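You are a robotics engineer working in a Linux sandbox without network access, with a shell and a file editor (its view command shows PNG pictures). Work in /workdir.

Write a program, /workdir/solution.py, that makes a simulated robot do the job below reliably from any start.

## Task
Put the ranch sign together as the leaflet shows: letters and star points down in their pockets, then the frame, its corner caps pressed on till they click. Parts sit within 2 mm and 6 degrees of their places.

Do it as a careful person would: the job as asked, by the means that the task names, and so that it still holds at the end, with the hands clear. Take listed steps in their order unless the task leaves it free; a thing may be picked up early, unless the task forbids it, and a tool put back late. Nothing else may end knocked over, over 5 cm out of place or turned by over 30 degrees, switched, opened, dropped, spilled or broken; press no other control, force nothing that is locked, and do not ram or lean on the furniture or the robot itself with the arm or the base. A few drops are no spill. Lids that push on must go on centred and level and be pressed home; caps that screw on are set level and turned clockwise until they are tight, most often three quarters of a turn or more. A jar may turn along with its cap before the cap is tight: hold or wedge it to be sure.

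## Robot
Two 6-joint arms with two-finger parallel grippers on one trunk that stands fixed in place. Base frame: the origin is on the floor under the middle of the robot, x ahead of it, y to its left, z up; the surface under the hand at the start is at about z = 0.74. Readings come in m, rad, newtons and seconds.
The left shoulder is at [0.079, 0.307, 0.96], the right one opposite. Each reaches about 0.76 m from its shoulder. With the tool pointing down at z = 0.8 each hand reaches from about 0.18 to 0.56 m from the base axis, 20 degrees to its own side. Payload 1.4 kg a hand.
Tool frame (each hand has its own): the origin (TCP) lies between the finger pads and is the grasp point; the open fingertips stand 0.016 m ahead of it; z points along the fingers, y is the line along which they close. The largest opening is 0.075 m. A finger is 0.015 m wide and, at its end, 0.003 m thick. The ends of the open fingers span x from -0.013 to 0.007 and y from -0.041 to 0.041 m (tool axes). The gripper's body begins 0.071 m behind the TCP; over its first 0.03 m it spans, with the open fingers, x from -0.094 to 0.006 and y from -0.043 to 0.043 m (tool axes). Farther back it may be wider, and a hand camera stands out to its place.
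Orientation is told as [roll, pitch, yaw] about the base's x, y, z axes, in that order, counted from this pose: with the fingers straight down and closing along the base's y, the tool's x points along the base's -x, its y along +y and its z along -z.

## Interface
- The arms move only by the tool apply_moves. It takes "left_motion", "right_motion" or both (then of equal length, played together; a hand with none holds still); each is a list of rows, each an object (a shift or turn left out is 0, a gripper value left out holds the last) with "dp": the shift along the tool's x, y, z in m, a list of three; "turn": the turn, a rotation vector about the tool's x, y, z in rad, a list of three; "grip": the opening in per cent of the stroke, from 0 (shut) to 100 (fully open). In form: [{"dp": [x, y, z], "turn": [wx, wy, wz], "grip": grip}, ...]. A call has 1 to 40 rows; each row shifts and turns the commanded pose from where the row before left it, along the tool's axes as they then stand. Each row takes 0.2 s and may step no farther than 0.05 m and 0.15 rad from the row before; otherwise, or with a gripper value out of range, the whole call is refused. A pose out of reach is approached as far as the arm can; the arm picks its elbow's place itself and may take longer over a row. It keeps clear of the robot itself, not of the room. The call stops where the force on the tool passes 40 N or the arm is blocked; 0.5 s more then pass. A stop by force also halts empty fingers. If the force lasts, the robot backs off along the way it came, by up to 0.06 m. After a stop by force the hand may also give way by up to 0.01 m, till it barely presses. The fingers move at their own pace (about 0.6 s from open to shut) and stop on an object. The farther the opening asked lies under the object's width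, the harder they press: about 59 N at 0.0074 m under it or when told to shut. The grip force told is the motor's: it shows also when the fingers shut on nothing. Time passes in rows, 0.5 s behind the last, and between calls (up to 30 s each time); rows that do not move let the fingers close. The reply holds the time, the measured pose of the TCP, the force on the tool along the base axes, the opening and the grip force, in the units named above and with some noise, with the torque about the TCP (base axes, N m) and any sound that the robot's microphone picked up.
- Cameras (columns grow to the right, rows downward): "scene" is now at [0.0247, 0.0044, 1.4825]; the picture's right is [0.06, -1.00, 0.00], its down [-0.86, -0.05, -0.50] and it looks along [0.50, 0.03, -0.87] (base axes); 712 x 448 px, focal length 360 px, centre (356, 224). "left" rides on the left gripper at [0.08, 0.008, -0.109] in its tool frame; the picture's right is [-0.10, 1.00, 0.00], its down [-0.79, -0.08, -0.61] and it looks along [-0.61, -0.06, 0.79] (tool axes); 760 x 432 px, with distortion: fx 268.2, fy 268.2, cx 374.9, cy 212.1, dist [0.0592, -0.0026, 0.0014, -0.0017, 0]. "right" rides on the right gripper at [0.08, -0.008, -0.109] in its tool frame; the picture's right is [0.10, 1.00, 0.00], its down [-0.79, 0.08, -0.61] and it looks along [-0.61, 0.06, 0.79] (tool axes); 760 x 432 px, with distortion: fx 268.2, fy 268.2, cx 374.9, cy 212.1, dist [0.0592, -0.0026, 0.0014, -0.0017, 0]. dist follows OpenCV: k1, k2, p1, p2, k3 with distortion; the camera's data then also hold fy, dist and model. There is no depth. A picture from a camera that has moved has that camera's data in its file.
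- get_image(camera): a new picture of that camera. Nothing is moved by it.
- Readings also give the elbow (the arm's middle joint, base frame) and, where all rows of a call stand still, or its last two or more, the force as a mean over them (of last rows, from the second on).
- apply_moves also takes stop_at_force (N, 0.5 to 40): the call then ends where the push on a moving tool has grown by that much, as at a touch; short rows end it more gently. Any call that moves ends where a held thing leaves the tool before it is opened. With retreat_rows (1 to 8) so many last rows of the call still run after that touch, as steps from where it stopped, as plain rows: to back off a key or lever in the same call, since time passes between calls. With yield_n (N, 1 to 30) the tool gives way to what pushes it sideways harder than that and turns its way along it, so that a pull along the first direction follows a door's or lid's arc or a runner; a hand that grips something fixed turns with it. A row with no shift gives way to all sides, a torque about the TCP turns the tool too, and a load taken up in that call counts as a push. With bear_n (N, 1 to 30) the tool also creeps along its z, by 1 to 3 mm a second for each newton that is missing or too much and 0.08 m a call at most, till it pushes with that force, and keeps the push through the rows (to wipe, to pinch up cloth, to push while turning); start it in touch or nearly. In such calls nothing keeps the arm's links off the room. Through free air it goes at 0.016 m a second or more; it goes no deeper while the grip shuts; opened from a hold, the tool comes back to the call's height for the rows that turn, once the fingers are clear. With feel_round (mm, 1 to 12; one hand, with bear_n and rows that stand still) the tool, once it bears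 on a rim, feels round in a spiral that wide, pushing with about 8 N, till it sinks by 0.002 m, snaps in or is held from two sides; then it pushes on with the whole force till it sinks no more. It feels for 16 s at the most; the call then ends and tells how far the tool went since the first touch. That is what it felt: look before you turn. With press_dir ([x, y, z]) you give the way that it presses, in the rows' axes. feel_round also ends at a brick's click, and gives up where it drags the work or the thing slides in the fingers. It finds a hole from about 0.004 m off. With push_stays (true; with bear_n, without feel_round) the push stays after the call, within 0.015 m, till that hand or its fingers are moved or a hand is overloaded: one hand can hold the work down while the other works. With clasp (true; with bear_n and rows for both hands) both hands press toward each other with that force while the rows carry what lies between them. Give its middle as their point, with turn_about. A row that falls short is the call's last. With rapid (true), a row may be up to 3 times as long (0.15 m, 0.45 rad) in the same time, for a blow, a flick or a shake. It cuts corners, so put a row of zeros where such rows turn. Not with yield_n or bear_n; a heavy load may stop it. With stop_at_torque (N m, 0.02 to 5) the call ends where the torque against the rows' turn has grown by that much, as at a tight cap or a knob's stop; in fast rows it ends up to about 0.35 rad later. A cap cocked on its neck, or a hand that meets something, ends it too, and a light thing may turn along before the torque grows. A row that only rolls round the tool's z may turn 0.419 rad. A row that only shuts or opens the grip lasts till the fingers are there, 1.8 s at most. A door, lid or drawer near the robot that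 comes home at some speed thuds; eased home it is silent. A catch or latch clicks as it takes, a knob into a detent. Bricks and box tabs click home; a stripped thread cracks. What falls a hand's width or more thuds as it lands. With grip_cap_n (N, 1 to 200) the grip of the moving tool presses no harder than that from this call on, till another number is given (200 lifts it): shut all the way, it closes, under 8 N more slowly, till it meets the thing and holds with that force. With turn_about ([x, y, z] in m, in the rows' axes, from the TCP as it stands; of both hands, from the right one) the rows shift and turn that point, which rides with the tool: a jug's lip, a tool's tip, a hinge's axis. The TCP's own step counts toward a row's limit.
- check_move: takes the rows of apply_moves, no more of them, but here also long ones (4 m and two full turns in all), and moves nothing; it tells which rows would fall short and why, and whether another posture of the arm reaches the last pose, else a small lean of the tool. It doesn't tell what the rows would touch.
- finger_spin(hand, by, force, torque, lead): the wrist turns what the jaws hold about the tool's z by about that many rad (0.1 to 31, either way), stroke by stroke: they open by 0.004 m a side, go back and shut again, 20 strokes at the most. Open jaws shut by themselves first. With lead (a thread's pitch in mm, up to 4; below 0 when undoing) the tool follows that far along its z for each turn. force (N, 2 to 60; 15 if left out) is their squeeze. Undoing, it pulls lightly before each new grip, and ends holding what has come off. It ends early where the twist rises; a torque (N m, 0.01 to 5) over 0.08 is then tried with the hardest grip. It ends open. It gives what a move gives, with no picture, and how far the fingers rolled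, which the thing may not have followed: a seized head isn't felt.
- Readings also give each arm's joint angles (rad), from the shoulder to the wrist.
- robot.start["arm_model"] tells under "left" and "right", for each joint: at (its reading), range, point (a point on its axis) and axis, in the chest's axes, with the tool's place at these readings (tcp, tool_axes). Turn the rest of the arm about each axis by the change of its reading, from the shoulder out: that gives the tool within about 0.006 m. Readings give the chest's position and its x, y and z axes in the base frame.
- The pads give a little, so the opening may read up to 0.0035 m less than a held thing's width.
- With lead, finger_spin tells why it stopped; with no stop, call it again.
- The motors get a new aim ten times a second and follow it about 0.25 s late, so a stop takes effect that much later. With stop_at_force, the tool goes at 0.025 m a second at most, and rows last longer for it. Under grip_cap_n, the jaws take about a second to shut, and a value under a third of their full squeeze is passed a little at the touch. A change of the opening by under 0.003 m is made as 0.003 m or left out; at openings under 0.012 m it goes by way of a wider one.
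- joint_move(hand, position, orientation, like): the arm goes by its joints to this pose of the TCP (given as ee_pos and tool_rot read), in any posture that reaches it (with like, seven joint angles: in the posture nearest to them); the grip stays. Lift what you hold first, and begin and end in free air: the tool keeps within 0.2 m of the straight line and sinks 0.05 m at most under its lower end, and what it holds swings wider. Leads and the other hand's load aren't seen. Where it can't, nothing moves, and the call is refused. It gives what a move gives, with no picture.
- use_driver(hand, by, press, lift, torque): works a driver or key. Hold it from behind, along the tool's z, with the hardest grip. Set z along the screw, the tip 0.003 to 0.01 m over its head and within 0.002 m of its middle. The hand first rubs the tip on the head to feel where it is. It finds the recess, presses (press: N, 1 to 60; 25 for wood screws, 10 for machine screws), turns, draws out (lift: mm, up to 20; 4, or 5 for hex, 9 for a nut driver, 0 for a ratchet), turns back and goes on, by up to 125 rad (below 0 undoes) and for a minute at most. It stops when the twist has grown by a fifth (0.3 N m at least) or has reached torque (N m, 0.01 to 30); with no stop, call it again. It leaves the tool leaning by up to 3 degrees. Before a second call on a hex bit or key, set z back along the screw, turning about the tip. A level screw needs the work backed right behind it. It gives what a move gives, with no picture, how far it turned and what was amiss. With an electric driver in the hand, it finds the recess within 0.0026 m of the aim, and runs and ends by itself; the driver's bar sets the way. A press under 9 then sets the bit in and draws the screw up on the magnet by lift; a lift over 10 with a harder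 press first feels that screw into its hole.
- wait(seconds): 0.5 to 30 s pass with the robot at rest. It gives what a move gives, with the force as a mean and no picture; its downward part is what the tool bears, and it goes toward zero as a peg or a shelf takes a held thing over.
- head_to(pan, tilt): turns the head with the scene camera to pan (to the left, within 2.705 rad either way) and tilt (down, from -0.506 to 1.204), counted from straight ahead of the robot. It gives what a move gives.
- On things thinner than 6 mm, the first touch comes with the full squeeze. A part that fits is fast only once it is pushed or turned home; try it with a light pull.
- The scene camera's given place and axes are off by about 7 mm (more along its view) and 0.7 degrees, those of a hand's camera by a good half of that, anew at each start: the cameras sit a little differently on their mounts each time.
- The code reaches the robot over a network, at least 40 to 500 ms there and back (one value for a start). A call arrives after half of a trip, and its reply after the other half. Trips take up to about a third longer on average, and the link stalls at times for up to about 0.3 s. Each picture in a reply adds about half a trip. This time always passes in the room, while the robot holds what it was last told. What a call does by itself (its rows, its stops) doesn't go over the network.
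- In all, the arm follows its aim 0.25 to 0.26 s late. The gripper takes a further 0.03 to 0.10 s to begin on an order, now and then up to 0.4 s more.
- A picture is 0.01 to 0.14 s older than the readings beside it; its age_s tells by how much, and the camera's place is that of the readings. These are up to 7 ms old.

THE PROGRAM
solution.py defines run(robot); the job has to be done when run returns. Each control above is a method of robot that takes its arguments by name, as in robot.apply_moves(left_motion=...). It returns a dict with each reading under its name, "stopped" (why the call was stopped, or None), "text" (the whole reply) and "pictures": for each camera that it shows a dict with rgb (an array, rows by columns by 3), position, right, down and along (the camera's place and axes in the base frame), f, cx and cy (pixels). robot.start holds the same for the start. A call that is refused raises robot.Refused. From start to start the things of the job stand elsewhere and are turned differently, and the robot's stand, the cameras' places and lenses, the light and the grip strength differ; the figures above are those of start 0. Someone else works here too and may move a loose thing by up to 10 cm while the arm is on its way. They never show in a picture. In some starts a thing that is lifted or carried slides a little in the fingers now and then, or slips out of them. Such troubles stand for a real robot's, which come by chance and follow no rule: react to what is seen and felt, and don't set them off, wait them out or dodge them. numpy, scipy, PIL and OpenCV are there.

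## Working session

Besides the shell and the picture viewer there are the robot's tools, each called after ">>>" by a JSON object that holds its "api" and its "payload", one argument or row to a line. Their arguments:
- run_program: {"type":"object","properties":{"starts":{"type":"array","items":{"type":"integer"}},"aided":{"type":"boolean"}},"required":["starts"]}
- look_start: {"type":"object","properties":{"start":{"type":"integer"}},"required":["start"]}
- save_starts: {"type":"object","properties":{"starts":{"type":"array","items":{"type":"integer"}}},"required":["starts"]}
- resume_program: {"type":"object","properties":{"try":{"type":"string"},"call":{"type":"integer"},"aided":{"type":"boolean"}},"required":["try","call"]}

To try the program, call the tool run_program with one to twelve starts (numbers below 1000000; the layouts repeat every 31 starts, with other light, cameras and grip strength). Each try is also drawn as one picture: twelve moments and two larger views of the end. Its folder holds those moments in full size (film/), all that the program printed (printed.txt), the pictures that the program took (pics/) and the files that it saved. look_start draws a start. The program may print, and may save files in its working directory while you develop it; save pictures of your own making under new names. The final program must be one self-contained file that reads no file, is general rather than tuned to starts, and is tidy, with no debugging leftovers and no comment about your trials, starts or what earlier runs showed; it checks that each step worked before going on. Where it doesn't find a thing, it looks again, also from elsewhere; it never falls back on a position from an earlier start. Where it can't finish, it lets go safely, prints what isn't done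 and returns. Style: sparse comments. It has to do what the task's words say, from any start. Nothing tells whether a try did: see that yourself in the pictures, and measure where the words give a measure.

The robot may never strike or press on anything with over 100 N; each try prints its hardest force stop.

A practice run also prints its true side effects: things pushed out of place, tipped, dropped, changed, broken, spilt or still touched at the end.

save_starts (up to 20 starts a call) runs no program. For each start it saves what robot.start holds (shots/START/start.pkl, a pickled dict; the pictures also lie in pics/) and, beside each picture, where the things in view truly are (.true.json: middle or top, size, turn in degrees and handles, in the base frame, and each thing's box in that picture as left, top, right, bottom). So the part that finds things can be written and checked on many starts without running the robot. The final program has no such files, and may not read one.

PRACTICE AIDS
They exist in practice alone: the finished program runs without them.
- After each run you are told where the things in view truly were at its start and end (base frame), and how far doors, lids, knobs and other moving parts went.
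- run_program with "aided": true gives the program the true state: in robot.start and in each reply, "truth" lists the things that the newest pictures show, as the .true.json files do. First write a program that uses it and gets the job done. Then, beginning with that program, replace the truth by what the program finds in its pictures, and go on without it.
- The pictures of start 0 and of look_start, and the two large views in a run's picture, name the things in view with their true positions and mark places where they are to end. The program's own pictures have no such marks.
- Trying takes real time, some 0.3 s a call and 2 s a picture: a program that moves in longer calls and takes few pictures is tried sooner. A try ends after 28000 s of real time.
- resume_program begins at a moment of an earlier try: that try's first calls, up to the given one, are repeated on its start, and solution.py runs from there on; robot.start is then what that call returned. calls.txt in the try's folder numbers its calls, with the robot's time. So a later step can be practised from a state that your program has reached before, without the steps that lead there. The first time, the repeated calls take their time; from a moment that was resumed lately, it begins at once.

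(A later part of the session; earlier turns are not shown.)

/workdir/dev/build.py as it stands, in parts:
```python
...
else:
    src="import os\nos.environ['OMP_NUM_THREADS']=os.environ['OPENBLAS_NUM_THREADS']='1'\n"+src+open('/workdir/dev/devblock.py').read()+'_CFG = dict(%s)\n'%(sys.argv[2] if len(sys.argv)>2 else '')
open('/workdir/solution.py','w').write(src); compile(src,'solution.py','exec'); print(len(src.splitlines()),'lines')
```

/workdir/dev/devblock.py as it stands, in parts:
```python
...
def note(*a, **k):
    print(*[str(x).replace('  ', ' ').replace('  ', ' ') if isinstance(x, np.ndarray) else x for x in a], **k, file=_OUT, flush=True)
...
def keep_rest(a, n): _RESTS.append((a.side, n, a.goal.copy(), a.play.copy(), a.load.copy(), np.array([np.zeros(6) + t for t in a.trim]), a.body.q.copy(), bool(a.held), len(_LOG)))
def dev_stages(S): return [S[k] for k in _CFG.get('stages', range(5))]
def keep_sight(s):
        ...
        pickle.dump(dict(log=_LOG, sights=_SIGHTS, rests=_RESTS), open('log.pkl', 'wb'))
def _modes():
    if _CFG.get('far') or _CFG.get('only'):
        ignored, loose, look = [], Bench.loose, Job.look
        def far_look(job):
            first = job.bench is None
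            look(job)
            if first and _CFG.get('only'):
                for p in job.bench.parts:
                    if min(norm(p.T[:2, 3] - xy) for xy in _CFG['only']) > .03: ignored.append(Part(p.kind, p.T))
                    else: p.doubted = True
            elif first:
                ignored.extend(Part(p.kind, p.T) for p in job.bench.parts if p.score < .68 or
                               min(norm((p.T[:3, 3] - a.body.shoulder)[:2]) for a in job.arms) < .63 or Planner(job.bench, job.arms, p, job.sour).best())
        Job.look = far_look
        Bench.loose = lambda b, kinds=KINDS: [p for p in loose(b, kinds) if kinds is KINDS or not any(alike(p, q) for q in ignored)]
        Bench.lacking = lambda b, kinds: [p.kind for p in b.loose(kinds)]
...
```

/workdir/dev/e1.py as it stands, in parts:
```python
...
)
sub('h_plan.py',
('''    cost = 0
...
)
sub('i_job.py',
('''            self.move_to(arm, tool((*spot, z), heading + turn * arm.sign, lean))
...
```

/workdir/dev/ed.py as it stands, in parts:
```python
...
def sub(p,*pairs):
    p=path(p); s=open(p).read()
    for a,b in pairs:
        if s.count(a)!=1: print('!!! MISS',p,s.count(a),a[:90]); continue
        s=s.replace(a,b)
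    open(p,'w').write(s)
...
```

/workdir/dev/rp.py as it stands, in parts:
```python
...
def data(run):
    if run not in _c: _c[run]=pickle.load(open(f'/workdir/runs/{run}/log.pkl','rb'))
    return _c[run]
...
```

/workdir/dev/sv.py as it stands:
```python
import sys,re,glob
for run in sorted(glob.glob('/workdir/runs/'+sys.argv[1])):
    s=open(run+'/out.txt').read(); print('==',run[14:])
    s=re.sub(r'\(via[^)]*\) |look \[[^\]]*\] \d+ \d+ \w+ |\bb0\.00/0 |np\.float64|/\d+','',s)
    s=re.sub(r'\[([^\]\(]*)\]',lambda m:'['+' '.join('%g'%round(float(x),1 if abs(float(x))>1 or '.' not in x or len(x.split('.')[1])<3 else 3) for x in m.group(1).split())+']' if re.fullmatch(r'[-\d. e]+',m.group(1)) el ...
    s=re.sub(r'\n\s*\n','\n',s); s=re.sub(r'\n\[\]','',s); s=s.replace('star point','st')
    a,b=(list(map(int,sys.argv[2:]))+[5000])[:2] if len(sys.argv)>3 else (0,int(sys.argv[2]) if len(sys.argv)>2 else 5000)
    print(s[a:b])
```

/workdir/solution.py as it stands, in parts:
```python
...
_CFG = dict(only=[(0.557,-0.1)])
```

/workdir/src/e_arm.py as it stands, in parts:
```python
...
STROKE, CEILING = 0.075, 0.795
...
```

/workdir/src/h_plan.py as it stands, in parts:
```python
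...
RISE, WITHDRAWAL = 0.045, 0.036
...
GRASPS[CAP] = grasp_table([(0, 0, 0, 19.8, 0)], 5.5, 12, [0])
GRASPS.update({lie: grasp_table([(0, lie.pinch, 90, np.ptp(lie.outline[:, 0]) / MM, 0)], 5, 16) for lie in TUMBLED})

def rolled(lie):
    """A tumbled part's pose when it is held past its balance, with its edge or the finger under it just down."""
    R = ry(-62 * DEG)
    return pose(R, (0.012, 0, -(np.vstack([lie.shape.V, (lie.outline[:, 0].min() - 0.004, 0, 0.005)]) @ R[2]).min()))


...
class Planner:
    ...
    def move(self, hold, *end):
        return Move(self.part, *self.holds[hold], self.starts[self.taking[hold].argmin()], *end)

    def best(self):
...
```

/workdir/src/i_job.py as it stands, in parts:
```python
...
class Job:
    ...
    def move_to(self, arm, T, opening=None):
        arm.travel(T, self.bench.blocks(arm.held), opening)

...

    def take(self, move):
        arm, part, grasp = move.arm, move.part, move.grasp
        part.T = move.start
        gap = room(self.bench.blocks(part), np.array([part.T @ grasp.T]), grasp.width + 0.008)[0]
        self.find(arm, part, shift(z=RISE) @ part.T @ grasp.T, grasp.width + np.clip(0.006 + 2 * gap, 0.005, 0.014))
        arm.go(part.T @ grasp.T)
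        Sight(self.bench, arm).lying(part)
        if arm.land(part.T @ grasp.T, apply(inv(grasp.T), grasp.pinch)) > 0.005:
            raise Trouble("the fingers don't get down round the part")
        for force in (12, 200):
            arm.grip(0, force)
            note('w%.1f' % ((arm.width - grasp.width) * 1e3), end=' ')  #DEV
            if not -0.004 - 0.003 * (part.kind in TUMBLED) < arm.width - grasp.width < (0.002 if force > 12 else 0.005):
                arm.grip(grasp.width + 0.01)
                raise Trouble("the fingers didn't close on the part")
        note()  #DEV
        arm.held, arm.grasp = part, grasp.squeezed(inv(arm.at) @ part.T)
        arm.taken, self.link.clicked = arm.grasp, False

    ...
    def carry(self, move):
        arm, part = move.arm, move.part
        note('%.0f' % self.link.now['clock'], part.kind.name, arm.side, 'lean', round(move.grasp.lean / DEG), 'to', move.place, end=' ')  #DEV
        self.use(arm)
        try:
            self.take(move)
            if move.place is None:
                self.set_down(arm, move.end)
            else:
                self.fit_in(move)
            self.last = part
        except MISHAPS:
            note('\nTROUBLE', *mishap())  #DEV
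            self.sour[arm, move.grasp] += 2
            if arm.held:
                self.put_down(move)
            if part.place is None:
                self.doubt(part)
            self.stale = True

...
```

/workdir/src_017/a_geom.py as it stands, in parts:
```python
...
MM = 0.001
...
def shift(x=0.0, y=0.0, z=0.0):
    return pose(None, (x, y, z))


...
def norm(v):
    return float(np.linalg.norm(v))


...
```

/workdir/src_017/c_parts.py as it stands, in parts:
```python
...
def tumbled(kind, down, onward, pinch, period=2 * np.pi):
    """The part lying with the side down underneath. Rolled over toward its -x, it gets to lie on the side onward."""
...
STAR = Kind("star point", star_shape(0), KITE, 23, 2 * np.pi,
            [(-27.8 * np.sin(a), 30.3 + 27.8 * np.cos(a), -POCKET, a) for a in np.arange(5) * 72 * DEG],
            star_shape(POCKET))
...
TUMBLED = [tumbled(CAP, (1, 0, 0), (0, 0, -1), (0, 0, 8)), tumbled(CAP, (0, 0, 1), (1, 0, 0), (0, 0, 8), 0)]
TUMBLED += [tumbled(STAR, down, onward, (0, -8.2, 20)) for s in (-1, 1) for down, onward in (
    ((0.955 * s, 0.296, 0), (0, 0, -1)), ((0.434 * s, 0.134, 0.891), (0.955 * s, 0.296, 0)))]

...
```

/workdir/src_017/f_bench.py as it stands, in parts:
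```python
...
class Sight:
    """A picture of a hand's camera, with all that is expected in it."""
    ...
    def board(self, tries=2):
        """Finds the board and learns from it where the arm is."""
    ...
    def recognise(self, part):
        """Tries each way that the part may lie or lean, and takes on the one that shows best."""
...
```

>>> {"api": "resume_program", "payload": {
  "try": "017_start48",
  "call": 78,
  "aided": true
}}

```text
start 48: the program ran to its end; ended at 1189 s after 463 calls; force stops 0; side effects: none; picture: runs/019_start48/film.png
truly, at the start (base frame, m): wooden r letter middle [0.413, -0.201, 0.749], turned -149.0 degrees; wooden a letter middle [0.524, -0.052, 0.749], turned -113.0 degrees; wooden n letter middle [0.314, -0.131, 0.749], turned 165.0 degrees; wooden c letter middle [0.306, 0.011, 0.749], turned 98.0 degrees; wooden h letter middle [0.565, -0.198, 0.749], turned -77.0 degrees; star point middle [0.43, -0.119, 0.751], turned 177.0 degrees; star point middle [0.381, -0.295, 0.751], turned -139.0 degrees; star point middle [0.31, -0.066, 0.751], turned -70.0 degrees; star point middle [0.376, -0.076, 0.751], turned -8.0 degrees; star point middle [0.725, 0.011, 0.751], turned -114.0 degrees; short frame rail middle [0.492, 0.476, 0.748], turned -175.0 degrees; long frame rail middle [0.555, 0.539, 0.748], turned -177.0 degrees; short frame rail middle [0.464, 0.704, 0.748], turned 24.0 degrees; long frame rail middle [0.492, 0.596, 0.748], turned 3.0 degrees; corner cap middle [0.594, -0.04, 0.748], turned 39.0 degrees; corner cap middle [0.562, -0.309, 0.748], turned 82.0 degrees
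truly, at the end (base frame, m): wooden r letter middle [0.41, -0.202, 0.749], turned -137.0 degrees; wooden a letter middle [0.524, -0.052, 0.749], turned -113.0 degrees; wooden n letter middle [0.314, -0.131, 0.749], turned 165.0 degrees; wooden c letter middle [0.306, 0.011, 0.749], turned 98.0 degrees; wooden h letter middle [0.565, -0.198, 0.749], turned -77.0 degrees; star point middle [0.43, -0.119, 0.751], turned 177.0 degrees; star point middle [0.381, -0.295, 0.751], turned -139.0 degrees; star point middle [0.31, -0.066, 0.751], turned -70.0 degrees; star point middle [0.376, -0.076, 0.751], turned -8.0 degrees; star point middle [0.48, 0.424, 0.748], turned 99.0 degrees; short frame rail middle [0.492, 0.476, 0.748], turned -175.0 degrees; long frame rail middle [0.555, 0.539, 0.748], turned -177.0 degrees; short frame rail middle [0.464, 0.704, 0.748], turned 24.0 degrees; long frame rail middle [0.492, 0.596, 0.748], turned 3.0 degrees; corner cap middle [0.594, -0.04, 0.748], turned 39.0 degrees; corner cap middle [0.562, -0.309, 0.748], turned 82.0 degrees
Not done. Still to be placed: N x1, C x1, A x1, H x1, R x1, star point x5, cap x4, long rail x2, short rail x2
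```

```bash
cd /workdir/dev; python sv.py '019_start48' 5000
```

```text
== 019_start48
[]
[('st', 0.93, True)]
166 EXAMINE st [0.557 -0.1] #8 b0.91 d6.4 #10 b0.88 d3.1 #12 b0.84 d3.1 #14 b0.87 d3.7 calibrated right 4
#16 b0.95 d1.7 r [(0.74, 3), (0.72, 3), (0.66, 5), (0.65, 5)] is 3 TRUTH z0.748 tilt 90
184 st right lean 28 to None (resync [7.3 4.5 10.8 -0.6 0.9 0.8] )
#19 b0.87 d4.0 p0.44 [-0.2 -1.5 2] #21 p0.28 [0 0 0] miss [-1.1 0.6 -1.2] w-0.4 w-1.0 
#25 b0.70 d0.5 down [10.9 2.2 5.2 1.4 -0.8 -2.7]
[('st', 0.88, True)]
220 EXAMINE st [0.472 -0.026] #34 b0.84 d10.2 #36 b0.72 d1.8 #38 b0.86 d1.8 #40 b0.90 d1.2 calibrated left 4
#42 b0.67 d4.0 r [(0.59, 5), (0.57, 3), (0.35, 3), (0.31, 4)] lean 0.59 1 is 5 TRUTH z0.748 tilt 90
237 st right lean 20 to None #45 b0.84 d0.8 p0.71 [3.2 -1 -1.4] #47 p0.40 [0 0 0] miss [-0.5 -0.2 -0.3] w-0.7 w-1.2 
#51 b0.79 d0.9 down [-1.6 -2.9 -0 0.1 0.3 0.2]
[('st', 0.83, True)]
274 EXAMINE st [0.4 -0.048] #60 b0.76 d4.4 r [(0.75, 5), (0.75, 5), (0.7, 3), (0.7, 3)] is 5 TRUTH z0.748 tilt 90
280 st right lean 20 to None #63 b0.84 d1.5 p0.76 [4.2 0.4 0.1] #65 p0.39 [0 0 0] miss [-1.4 0.2 1.4] w-0.5 w-1.2 
#69 b0.79 d0.6 down [-2.2 -0.3 -0.8 0.4 0.3 -0.5]
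[('st', 0.84, True)]
317 EXAMINE st [0.408 -0.1] #78 b0.75 d3.3 r [(0.77, 5), (0.73, 5), (0.7, 3), (0.7, 3)] is 5 TRUTH z0.748 tilt 90
324 st right lean 20 to None #81 b0.84 d1.6 p0.76 [4.1 0.5 -0.4] #83 p0.34 [0 0 0] miss [0.2 -1.3 -0.6] w-0.7 w-1.2 
#87 b0.76 d0.8 down [-1 0.9 -0.4 0.3 0.3 -0.3]
[('st', 0.82, True)]
361 EXAMINE st [0.406 -0.048] #96 b0.66 d2.2 r [(0.77, 5), (0.76, 5), (0.7, 3), (0.69, 3)] is 5 TRUTH z0.748 tilt 90
368 st right lean 20 to None #99 b0.83 d1.3 p0.72 [4.3 0.5 0.3] #101 p0.49 [0.1 0.2 -0] miss [1 -0.9 0.9] w-0.7 w-1.2 
#105 b0.76 d0.5 down [-2.2 1.1 1 0.2 0.3 -0.4]
[('st', 0.83, True)]
405 EXAMINE st [0.406 -0.1] #114 b0.78 d2.5 r [(0.74, 3), (0.73, 3), (0.72, 5), (0.72, 5)] is 3 TRUTH z0.748 tilt 90
412 DRAG st left 30 [0.411 -0.054] [6.1 4.8 20.7] #116 b0.63 d3.9 p0.73 [-1 0.8 -0.8] #118 p0.81 [0.1 -0.1 0.2] over [-1.5 -0.373 10] on [-0.323 -0.886 0.145] #120 off [-45.5 37.9 -8.2]
#122 [('st', 0.79, True)]
438 EXAMINE st [0.367 0] #128 b0.82 d1.6 r [(0.71, 5), (0.71, 5), (0.33, 3), (0.31, 0)] is 5 TRUTH z0.748 tilt 90
444 DRAG st right 30 [0.366 0.002] [6.1 -4.8 20.7] #130 b0.88 d0.8 p0.81 [-0.9 1.4 -0.3] #132 p0.61 [-0 0 0.1] over [-1.5 -0.3 10.4] on [0.283 -0.047 -2.1] #134 off [33.7 -41.7 -5.6]
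#136 [('st', 0.78, True)]
467 EXAMINE st [0.402 -0.044] #142 b0.64 d1.5 r [(0.85, 3), (0.85, 3), (0.77, 5), (0.77, 5)] is 3 TRUTH z0.748 tilt 90
473 st left lean 20 to None #144 b0.43 d4.1 p0.63 [-1.6 0.4 -0] #146 p0.40 [0.2 -0 -0.2] miss [-3 1.6 -1.6] miss [0.7 0.5 -4.1] miss [-2 0.2 1.2] w-0.5 w-1.2 
#152 b0.76 d1.1 down [-0.4 6.9 -1.6 1.7 -0.1 0.5]
[('st', 0.9, True)]
512 EXAMINE st [0.466 0.425] #161 b0.27 d0.0 r [(0.86, 3), (0.86, 3), (0.81, 5), (0.52, 3)] is 3 TRUTH z0.748 tilt 90
517 st left lean 20 to None #163 b0.80 d3.5 p0.64 [0.4 0.7 0.7] #165 p0.52 [-0.1 -0.2 0.1] miss [-1.2 -0.6 -0.7] w-0.5 w-1.2 
#169 b0.74 d1.2 down [-0.2 4.4 -0.1 0.8 -0.3 -0]
[('st', 0.9, True)]
552 EXAMINE st [0.466 0.423] #178 b0.82 d4.0 r [(0.86, 3), (0.86, 3), (0.86, 3), (0.77, 5)] is 3 TRUTH z0.748 tilt 90
556 st left lean 20 to None #180 b0.84 d2.5 p0.66 [-3.6 0.7 1] #182 p0.54 [0.1 -0.2 -0.2] miss [-4.3 -1.6 -3] miss [2.1 1.1 2.2] miss [0 0 -0.4] w-0.7 w-1.2 
#188 b0.75 d0.9 down [-0.4 5.4 -0.7 1.2 -0.2 0.3]
[('st', 0.9, True)]
594 EXAMINE st [0.464 0.425] #197 b0.79 d2.9 r [(0.87, 3), (0.87, 3), (0.87, 3), (0.77, 5)] is 3 TRUTH z0.748 tilt 90
599 st left lean 20 to None #199 b0.83 d2.1 p0.60 [-3.4 0.7 0.3] #201 p0.50 [0.1 -0.1 -0.1] miss [-2.5 -1.1 -0.3] miss [-1.8 0.1 -2.3] w-0.5 w-1.2 
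#207 b0.77 d0.5 down [0.2 3.1 0 0.6 -0.3 -0.1]
[('st', 0.87, True)]
632 EXAMINE st [0.466 0.423] #216 b0.75 d2.5 r [(0.84, 5), (0.83, 5), (0.81, 3), (0.81, 3)] is 5 TRUTH z0.748 tilt 90
636 DRAG st left 30 [0.5 0.424] [-11.4 -4.8 20.7] #218 b0.69 d1.6 p0.91 [4.7 0.3 0.6] #220 p0.81 [-0 -0.1 0.2] over [-0.953 -1.4 9.8] on [-0.729 -1.3 -1.4] #222 off [-57.5 -12 -7.2]
#224 [('st', 0.82, True)]
660 EXAMINE st [0.408 0.423] #230 b0.80 d3.0 r [(0.8, 3), (0.79, 3), (0.77, 3), (0.75, 5)] is 3 TRUTH z0.748 tilt 90
664 st left lean 35 to None #232 b0.97 d1.2 p0.58 [-3.9 -2.2 9.1] #234 p0.54 [-0.1 0 0.6] miss [1.8 -1.3 1.4] miss [-2.2 1.3 -1.6] miss [-2.1 -1.2 -1.2] w-0.3 w-1.2 
#240 down [0.9 1.9 -0.4 0.1 0.1 -0.2]
[('st', 0.77, True)]
703 EXAMINE st [0.454 -0.191] #249 b0.86 d1.3 r [(0.76, 5), (0.76, 5), (0.76, 5), (0.67, 3)] is 5 TRUTH z0.748 tilt 90
707 st right lean 20 to None #251 p0.96 [0 -0 -2.7] #253 p0.77 [0.3 0.2 -0] miss [-0.8 0.7 0.6] w-0.7 w-1.2 
#257 b0.79 d0.3 down [-2.1 0.1 0 0.3 0.5 -0.1]
[('st', 0.81, True)]
738 EXAMINE st [0.4 -0.048] #266 b0.71 d2.3 r [(0.79, 3), (0.77, 3), (0.74, 5), (0.74, 5)] is 3 TRUTH z0.748 tilt 90
744 st left lean 35 to None #268 b0.86 d2.0 p0.42 [-1.8 -0.5 -0.3] #270 p0.34 [0 0 0] miss [-1.7 -1.5 1.4] miss [1.3 0.5 -1.2] w-0.5 w-1.2 
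#275 down [0.4 2.2 -1.9 0.3 0.1 -0.2]
[('st', 0
```

```bash
cd /workdir/dev; cat > q7.py <<'E'
from rp import *
run,a,b=sys.argv[1],int(sys.argv[2]),int(sys.argv[3]); name=sys.argv[4] if len(sys.argv)>4 else 'star point'
L=data(run)['log']
for k in range(a-1,b):
    l=L[k]; r=l['reply']; side='left' if 'left_motion' in l['args'] else 'right'
    if 'truth' not in r or side+'_ee_pos' not in r: print(k+1,l['name']); continue
    p=np.array(r[side+'_ee_pos']); T=[t for t in r['truth'] if t['name']==name]
    t=min(T,key=lambda t:norm(t['centre']-p)) if T else {}
    print(k+1,l['name'],len(l['args'].get(side+'_motion',[])),p,np.round(r[side+'_tool_rot'],2),r[side+'_gripper_width'],r[side+'_contact_force'],{k:v for k,v in t.items() if k in('centre','tilt','turn')},r.get('heard') or '')
E
python q7.py 019_start48 47 56;  python q7.py 019_start48 165 174; python rp.py "[('019_start48',[47,51,165,169])]" "n=4,scale=1.6,roi=(270,90,490,290),raw=True,hand=False"
```

```text
47 get_image
48 apply_moves 1 [ 0.4777 -0.0173  0.7614] [ 0.   -0.36  1.03] 0.0221 [0.6, -1.0, 0.7] {'centre': [0.478, -0.023, 0.748], 'tilt': 90} 
49 apply_moves 1 [ 0.4777 -0.0173  0.7615] [ 0.   -0.36  1.04] 0.0216 [1.8, -0.2, 2.1] {'centre': [0.478, -0.023, 0.748], 'tilt': 90} 
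50 apply_moves 19 [ 0.4328 -0.0617  0.7742] [ 1.12 -0.19  0.39] 0.0216 [0.1, -0.8, 1.1] {'centre': [0.427, -0.054, 0.768], 'tilt': 28} 
51 get_image
52 apply_moves 8 [ 0.4314 -0.0602  0.7604] [ 1.11 -0.18  0.4 ] 0.0216 [-0.8, -0.6, 4.6] {'centre': [0.426, -0.055, 0.755], 'tilt': 28} 
53 apply_moves 1 [ 0.4305 -0.059   0.7656] [ 1.13 -0.17  0.39] 0.0307 [-1.7, 0.9, 0.4] {'centre': [0.417, -0.044, 0.748], 'tilt': 90} 
54 apply_moves 11 [ 0.4465 -0.0832  0.7645] [ 1.14 -0.16  0.39] 0.0305 [-5.7, 0.9, 3.1] {'centre': [0.43, -0.119, 0.751], 'tilt': 0} 
55 apply_moves 6 [ 0.4455 -0.0819  0.8092] [ 1.14 -0.16  0.39] 0.0307 [2.7, -0.1, -1.4] {'centre': [0.43, -0.119, 0.751], 'tilt': 0} 
56 apply_moves 17 [ 0.3348 -0.3894  1.0856] [ 0.01 -0.72 -0.32] 0.0307 [0.6, 0.5, 0.2] {'centre': [0.381, -0.295, 0.751], 'tilt': 0} 
165 get_image
166 apply_moves 1 [0.4757 0.441  0.7594] [-0.03 -0.31 -1.34] 0.0223 [0.6, -0.8, 1.3] {'centre': [0.481, 0.424, 0.748], 'tilt': 90} 
167 apply_moves 1 [0.4758 0.4407 0.7594] [-0.03 -0.31 -1.34] 0.0216 [0.5, 0.9, 2.0] {'centre': [0.481, 0.424, 0.748], 'tilt': 90} 
168 apply_moves 28 [0.46   0.4373 0.7706] [ 1.1  -0.17 -1.66] 0.0216 [-0.8, -0.1, 1.4] {'centre': [0.474, 0.42, 0.768], 'tilt': 153} 
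169 get_image
170 apply_moves 8 [0.4564 0.4387 0.7567] [ 1.1  -0.16 -1.66] 0.0216 [-0.2, 0.5, 3.0] {'centre': [0.471, 0.422, 0.755], 'tilt': 153} 
171 apply_moves 1 [0.4582 0.4391 0.7602] [ 1.11 -0.15 -1.67] 0.0302 [0.4, 0.1, 2.8] {'centre': [0.479, 0.422, 0.748], 'tilt': 90} 
172 apply_moves 11 [0.4292 0.4317 0.7607] [ 1.11 -0.15 -1.68] 0.0305 [1.2, 0.0, 2.1] {'centre': [0.479, 0.422, 0.748], 'tilt': 90} 
173 apply_moves 6 [0.4292 0.4323 0.8075] [ 1.11 -0.14 -1.67] 0.0307 [1.7, -0.7, -1.2] {'centre': [0.479, 0.422, 0.748], 'tilt': 90} 
174 apply_moves 22 [0.2939 0.4961 1.0845] [-0.01 -0.7   0.74] 0.0307 [0.4, 0.4, -0.9] {'centre': [0.479, 0.422, 0.748], 'tilt': 90} 
```

View /workdir/view/a.png

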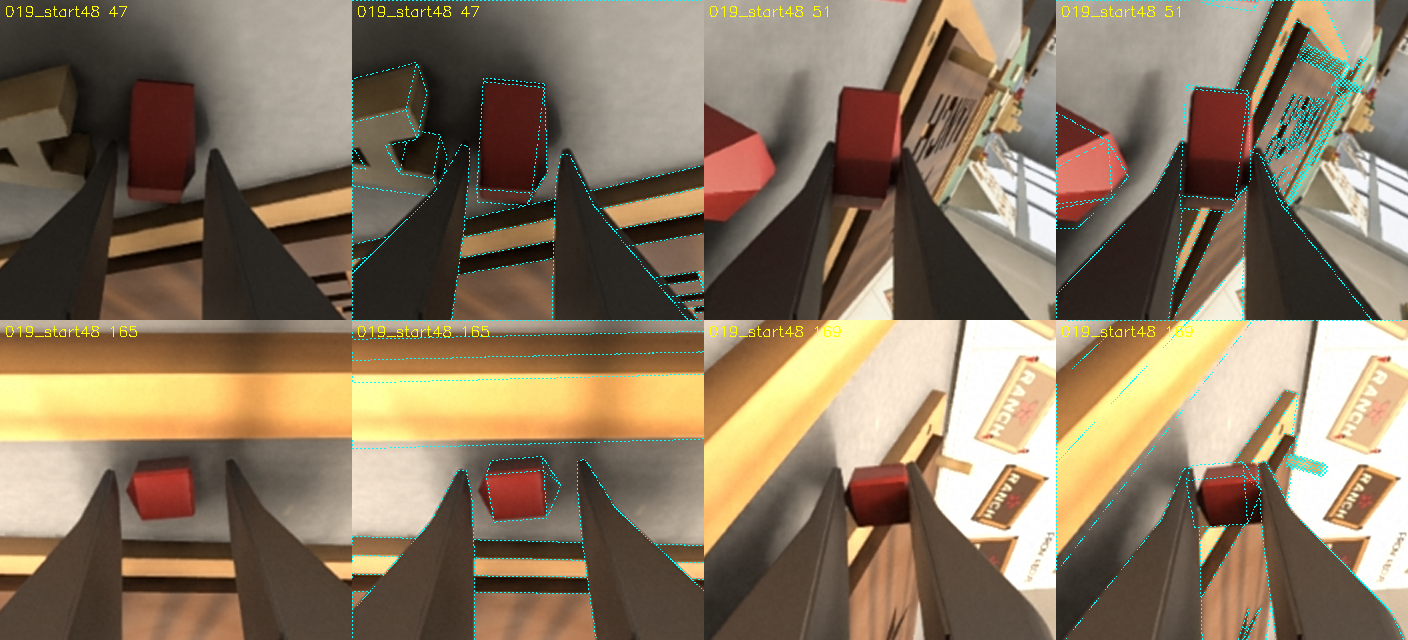

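```bash
cd /workdir/dev; python q3.py 019_start48 right 15 28 | cut -c1-250; cat > e3.py <<'E'
from ed import *
sub('c_parts.py',('''TUMBLED += [tumbled(STAR, down, onward, (0, -8.2, 20)) for s in (-1, 1) for down, onward in (
    ((0.955 * s, 0.296, 0), (0, 0, -1)), ((0.434 * s, 0.134, 0.891), (0.955 * s, 0.296, 0)))]''',
'''TUMBLED += [tumbled(STAR, down, onward, (0, y, 20)) for s in (-1, 1) for down, onward, y in (
    ((0.955 * s, 0.296, 0), (0, 0, -1), -16), ((0.434 * s, 0.134, 0.891), (0.955 * s, 0.296, 0), -8.2))]'''))
sub('h_plan.py',('''np.ptp(lie.outline[:, 0]) / MM, 0)], 5, 16) for lie in TUMBLED})''','''np.ptp(lie.outline[:, 0]) / MM, 0)], 9.5, 17) for lie in TUMBLED})'''),
('''(lie.outline[:, 0].min() - 0.004, 0, 0.005)''','''(lie.outline[:, 0].min() - 0.004, 0, 0.009)'''))
sub('i_job.py',('''    def take(self, move):''','''    def lies_as_thought(self, move):
        """Looks at a tumbled part from where it is to be taken, which tells its sides apart best."""
        arm, part, lie = move.arm, move.part, move.part.kind
        self.move_to(arm, shift(z=RISE) @ move.start @ move.grasp.T, STROKE)
        sight = Sight(self.bench, arm)
        sight.board(1)
        if not sight.recognise(part):
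            part.kind = lie
        return part.kind is lie

    def take(self, move):'''),
('''        try:
            self.take(move)
''','''        try:
            if part.kind in TUMBLED and not self.lies_as_thought(move):
                note('OTHER LIE')  #DEV
                return
            self.take(move)
'''))
sub('/workdir/dev/devblock.py',("def dev_stages(S): return [S[k] for k in _CFG.get('stages', range(5))]","def dev_stages(S): return [S[k] for k in _CFG.get('stages', range(5))]"),
("def _modes():\n","""def _modes():
    if _CFG.get('until'):
        advance = Job.advance
        def limited(job, kinds):
            if job.link.now['clock'] > _CFG['until']: raise KeyError('time is up')
            advance(job, kinds)
        Job.advance = limited
"""))
E
python e3.py;  python build.py dev "only=[(0.557,-0.1)],until=480"
```

```text
15 apply 11 pos [ 0.522 -0.11   0.809] q [0.39 0.84 1.33 0.6  0.01 0.  ] dq [-3. 22. -5.  9. -3. 10.] dp [ -3.  -3. -10.] max [0.8  0.97 1.32 0.64 0.   0.01] 0.035 
17 apply 15 pos [ 0.561 -0.09   0.799] q [ 0.33  1.19  0.69  1.09  0.47 -1.22] dq [ -7.  11. -24.  12.  13. -12.] dp [ 2. -1.  1.] max [0.38 1.2  1.32 1.13 0.48 1.23] 0.01 
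18 joint 0 pos [ 0.563 -0.089  0.809] q [ 0.33  1.19  0.66  1.12  0.47 -1.22] dq [ -4.   1. -11.   4.  10.  -8.] dp [2. 0. 3.] max   
20 apply 6 pos [ 0.567 -0.089  0.762] q [ 0.32  1.28  0.66  1.04  0.48 -1.26] dq [ -7.   8.   6. -14.   7. -12.] dp [ 2. -2. -5.] max [0.33 1.29 0.69 1.09 0.49 1.27] 0.012 
22 apply 1 pos [ 0.567 -0.09   0.759] q [ 0.32  1.28  0.67  1.03  0.48 -1.27] dq [ -5.   8. -10.   3.   5.  -6.] dp [ 1. -2. -2.] max [0.32 1.29 0.66 1.03 0.49 1.27] 0.012 
23 apply 1 pos [ 0.568 -0.09   0.759] q [ 0.32  1.28  0.67  1.03  0.48 -1.27] dq [-5.  5. -3. -1.  5. -6.] dp [ 1. -2. -2.] max [0.32 1.29 0.66 1.03 0.49 1.27] 0.012 
24 apply 28 pos [ 0.461 -0.014  0.777] q [ 0.83  0.89  2.19 -1.06 -0.41 -1.13] dq [  3.  23. -17.  -6.  -9.   6.] dp [ 1.  1. -5.] max [0.83 1.25 2.22 1.22 0.49 1.27] 0.005 
26 apply 8 pos [ 0.461 -0.012  0.774] q [ 0.83  0.92  2.19 -1.13 -0.4  -1.11] dq [  6.  54. -23.  80.  11.   2.] dp [-10.  -5. -34.] max [0.84 0.98 2.17 1.1  0.41 1.12] 0.22 
27 apply 1 pos [ 0.463 -0.011  0.778] q [ 0.83  0.92  2.19 -1.16 -0.41 -1.11] dq [  7.  50. -20. 104.  18.  -2.] dp [-13.  -5. -38.] max [0.84 0.98 2.17 1.05 0.39 1.11] 0.222 
28 apply 13 pos [ 0.434 -0.006  0.766] q [ 0.9   0.93  2.23 -1.14 -0.48 -1.09] dq [10. 16. 11. 26. -1. 10.] dp [ -9.  -5. -14.] max [0.91 0.94 2.24 1.17 0.48 1.1 ] 0.226 
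2192 lines
```

>>> {"api": "resume_program", "payload": {
  "try": "017_start48",
  "call": 78,
  "aided": true
}}

```text
start 48: the program ran to its end; ended at 340 s after 87 calls; force stops 0; side effects: none; picture: runs/020_start48/film.png
truly, at the start (base frame, m): wooden r letter middle [0.413, -0.201, 0.749], turned -149.0 degrees; wooden a letter middle [0.524, -0.052, 0.749], turned -113.0 degrees; wooden n letter middle [0.314, -0.131, 0.749], turned 165.0 degrees; wooden c letter middle [0.306, 0.011, 0.749], turned 98.0 degrees; wooden h letter middle [0.565, -0.198, 0.749], turned -77.0 degrees; star point middle [0.43, -0.119, 0.751], turned 177.0 degrees; star point middle [0.381, -0.295, 0.751], turned -139.0 degrees; star point middle [0.31, -0.066, 0.751], turned -70.0 degrees; star point middle [0.376, -0.076, 0.751], turned -8.0 degrees; star point middle [0.725, 0.011, 0.751], turned -114.0 degrees; short frame rail middle [0.492, 0.476, 0.748], turned -175.0 degrees; long frame rail middle [0.555, 0.539, 0.748], turned -177.0 degrees; short frame rail middle [0.464, 0.704, 0.748], turned 24.0 degrees; long frame rail middle [0.492, 0.596, 0.748], turned 3.0 degrees; corner cap middle [0.594, -0.04, 0.748], turned 39.0 degrees; corner cap middle [0.562, -0.309, 0.748], turned 82.0 degrees
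truly, at the end (base frame, m): wooden r letter middle [0.413, -0.201, 0.749], turned -149.0 degrees; wooden a letter middle [0.524, -0.052, 0.749], turned -113.0 degrees; wooden n letter middle [0.314, -0.131, 0.749], turned 165.0 degrees; wooden c letter middle [0.306, 0.011, 0.749], turned 98.0 degrees; wooden h letter middle [0.565, -0.198, 0.749], turned -77.0 degrees; star point middle [0.426, -0.122, 0.751], turned -172.0 degrees; star point middle [0.381, -0.295, 0.751], turned -139.0 degrees; star point middle [0.31, -0.066, 0.751], turned -70.0 degrees; star point middle [0.376, -0.076, 0.751], turned -8.0 degrees; star point middle [0.524, 0.227, 0.764], turned -18.0 degrees; short frame rail middle [0.492, 0.476, 0.748], turned -175.0 degrees; long frame rail middle [0.555, 0.539, 0.748], turned -177.0 degrees; short frame rail middle [0.464, 0.704, 0.748], turned 24.0 degrees; long frame rail middle [0.492, 0.596, 0.748], turned 3.0 degrees; corner cap middle [0.594, -0.04, 0.748], turned 39.0 degrees; corner cap middle [0.562, -0.309, 0.748], turned 82.0 degrees
```

```bash
cd /workdir/dev; python sv.py '020_start48' 5000
```

```text
== 020_start48
[]
[('st', 0.93, True)]
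166 EXAMINE st [0.557 -0.1] #8 b0.91 d6.6 #10 b0.87 d3.2 #12 b0.83 d2.3 #14 b0.89 d3.0 calibrated right 4
#16 b0.96 d1.6 r [(0.72, 3), (0.69, 3), (0.69, 3), (0.62, 5)] is 3 TRUTH z0.748 tilt 90
184 st right lean 35 to None #18 b0.85 d4.7 r [(0.76, 5), (0.76, 5), (0.75, 5), (0.38, 5)] OTHER LIE
190 st right lean 35 to None #20 b0.89 d1.2 r [(0.74, 5), (0.74, 5), (0.4, 3), (0.36, 3)] #22 b0.87 d1.0 p0.73 [0.4 -0.3 -0.1] #24 p0.54 [0 0.1 -0] miss [-1.7 0.4 -1.5] w-1.0 w-1.7 
#28 b0.81 d0.9 down [-2.1 -5.6 2.1 -0.6 1.1 0.9]
[('st', 0.83, True)]
223 EXAMINE st [0.416 -0.048] #37 b0.91 d9.9 #39 b0.88 d0.6 #41 b0.87 d2.0 #43 b0.91 d0.9 calibrated left 4
#45 b0.78 d4.4 r [(0.72, 5), (0.71, 5), (0.62, 3), (0.6, 3)] is 5 TRUTH z0.748 tilt 90
240 st right lean 0 to None #48 b0.86 d1.7 r [(0.65, 5), (0.64, 5), (0.64, 5), (0.32, 3)] lean 0.69 8 #50 b0.89 d0.4 p0.63 [2.7 -0.4 -0.8] #52 p0.72 [0.2 -0 -0.2] miss [0.2 -0.7 -0.4] w-0.5 w-1.2 
#56 b0.86 d1.2 down [-1.8 -0.7 -0.4 0 0.3 -0.3]
[('st', 0.94, True)]
284 EXAMINE st [0.4 -0.064] #65 b0.69 d3.4 r [(0.68, 0), (0.67, 0), (0.67, 0), (0.36, 4)] is 0 TRUTH z0.751 tilt 0
291 st left lean 0 to 1 #67 b0.84 d3.1 p0.69 [1.6 2.6 0.2] #69 p0.54 [0.3 -0.2 0.2] miss [-1.1 0.2 0.3] w-0.8 w-1.3 
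  try 0 #74 b0.92 d2.6 h0.47|0.45 [0.9 0.2 -0.4 0.3 -0.9 -0.1] end [0.1 0.2 1 -0.2 0.2 -0] HOME
#78 b0.86 d1.0 s0.74 rise 0.1   LEFT True TRUTH z0.764 tilt 0
#80 b0.82 d1.9 s0.78 rise 0.2 inspected st 1 1
real 198 cpu 34 clock 339.9
```

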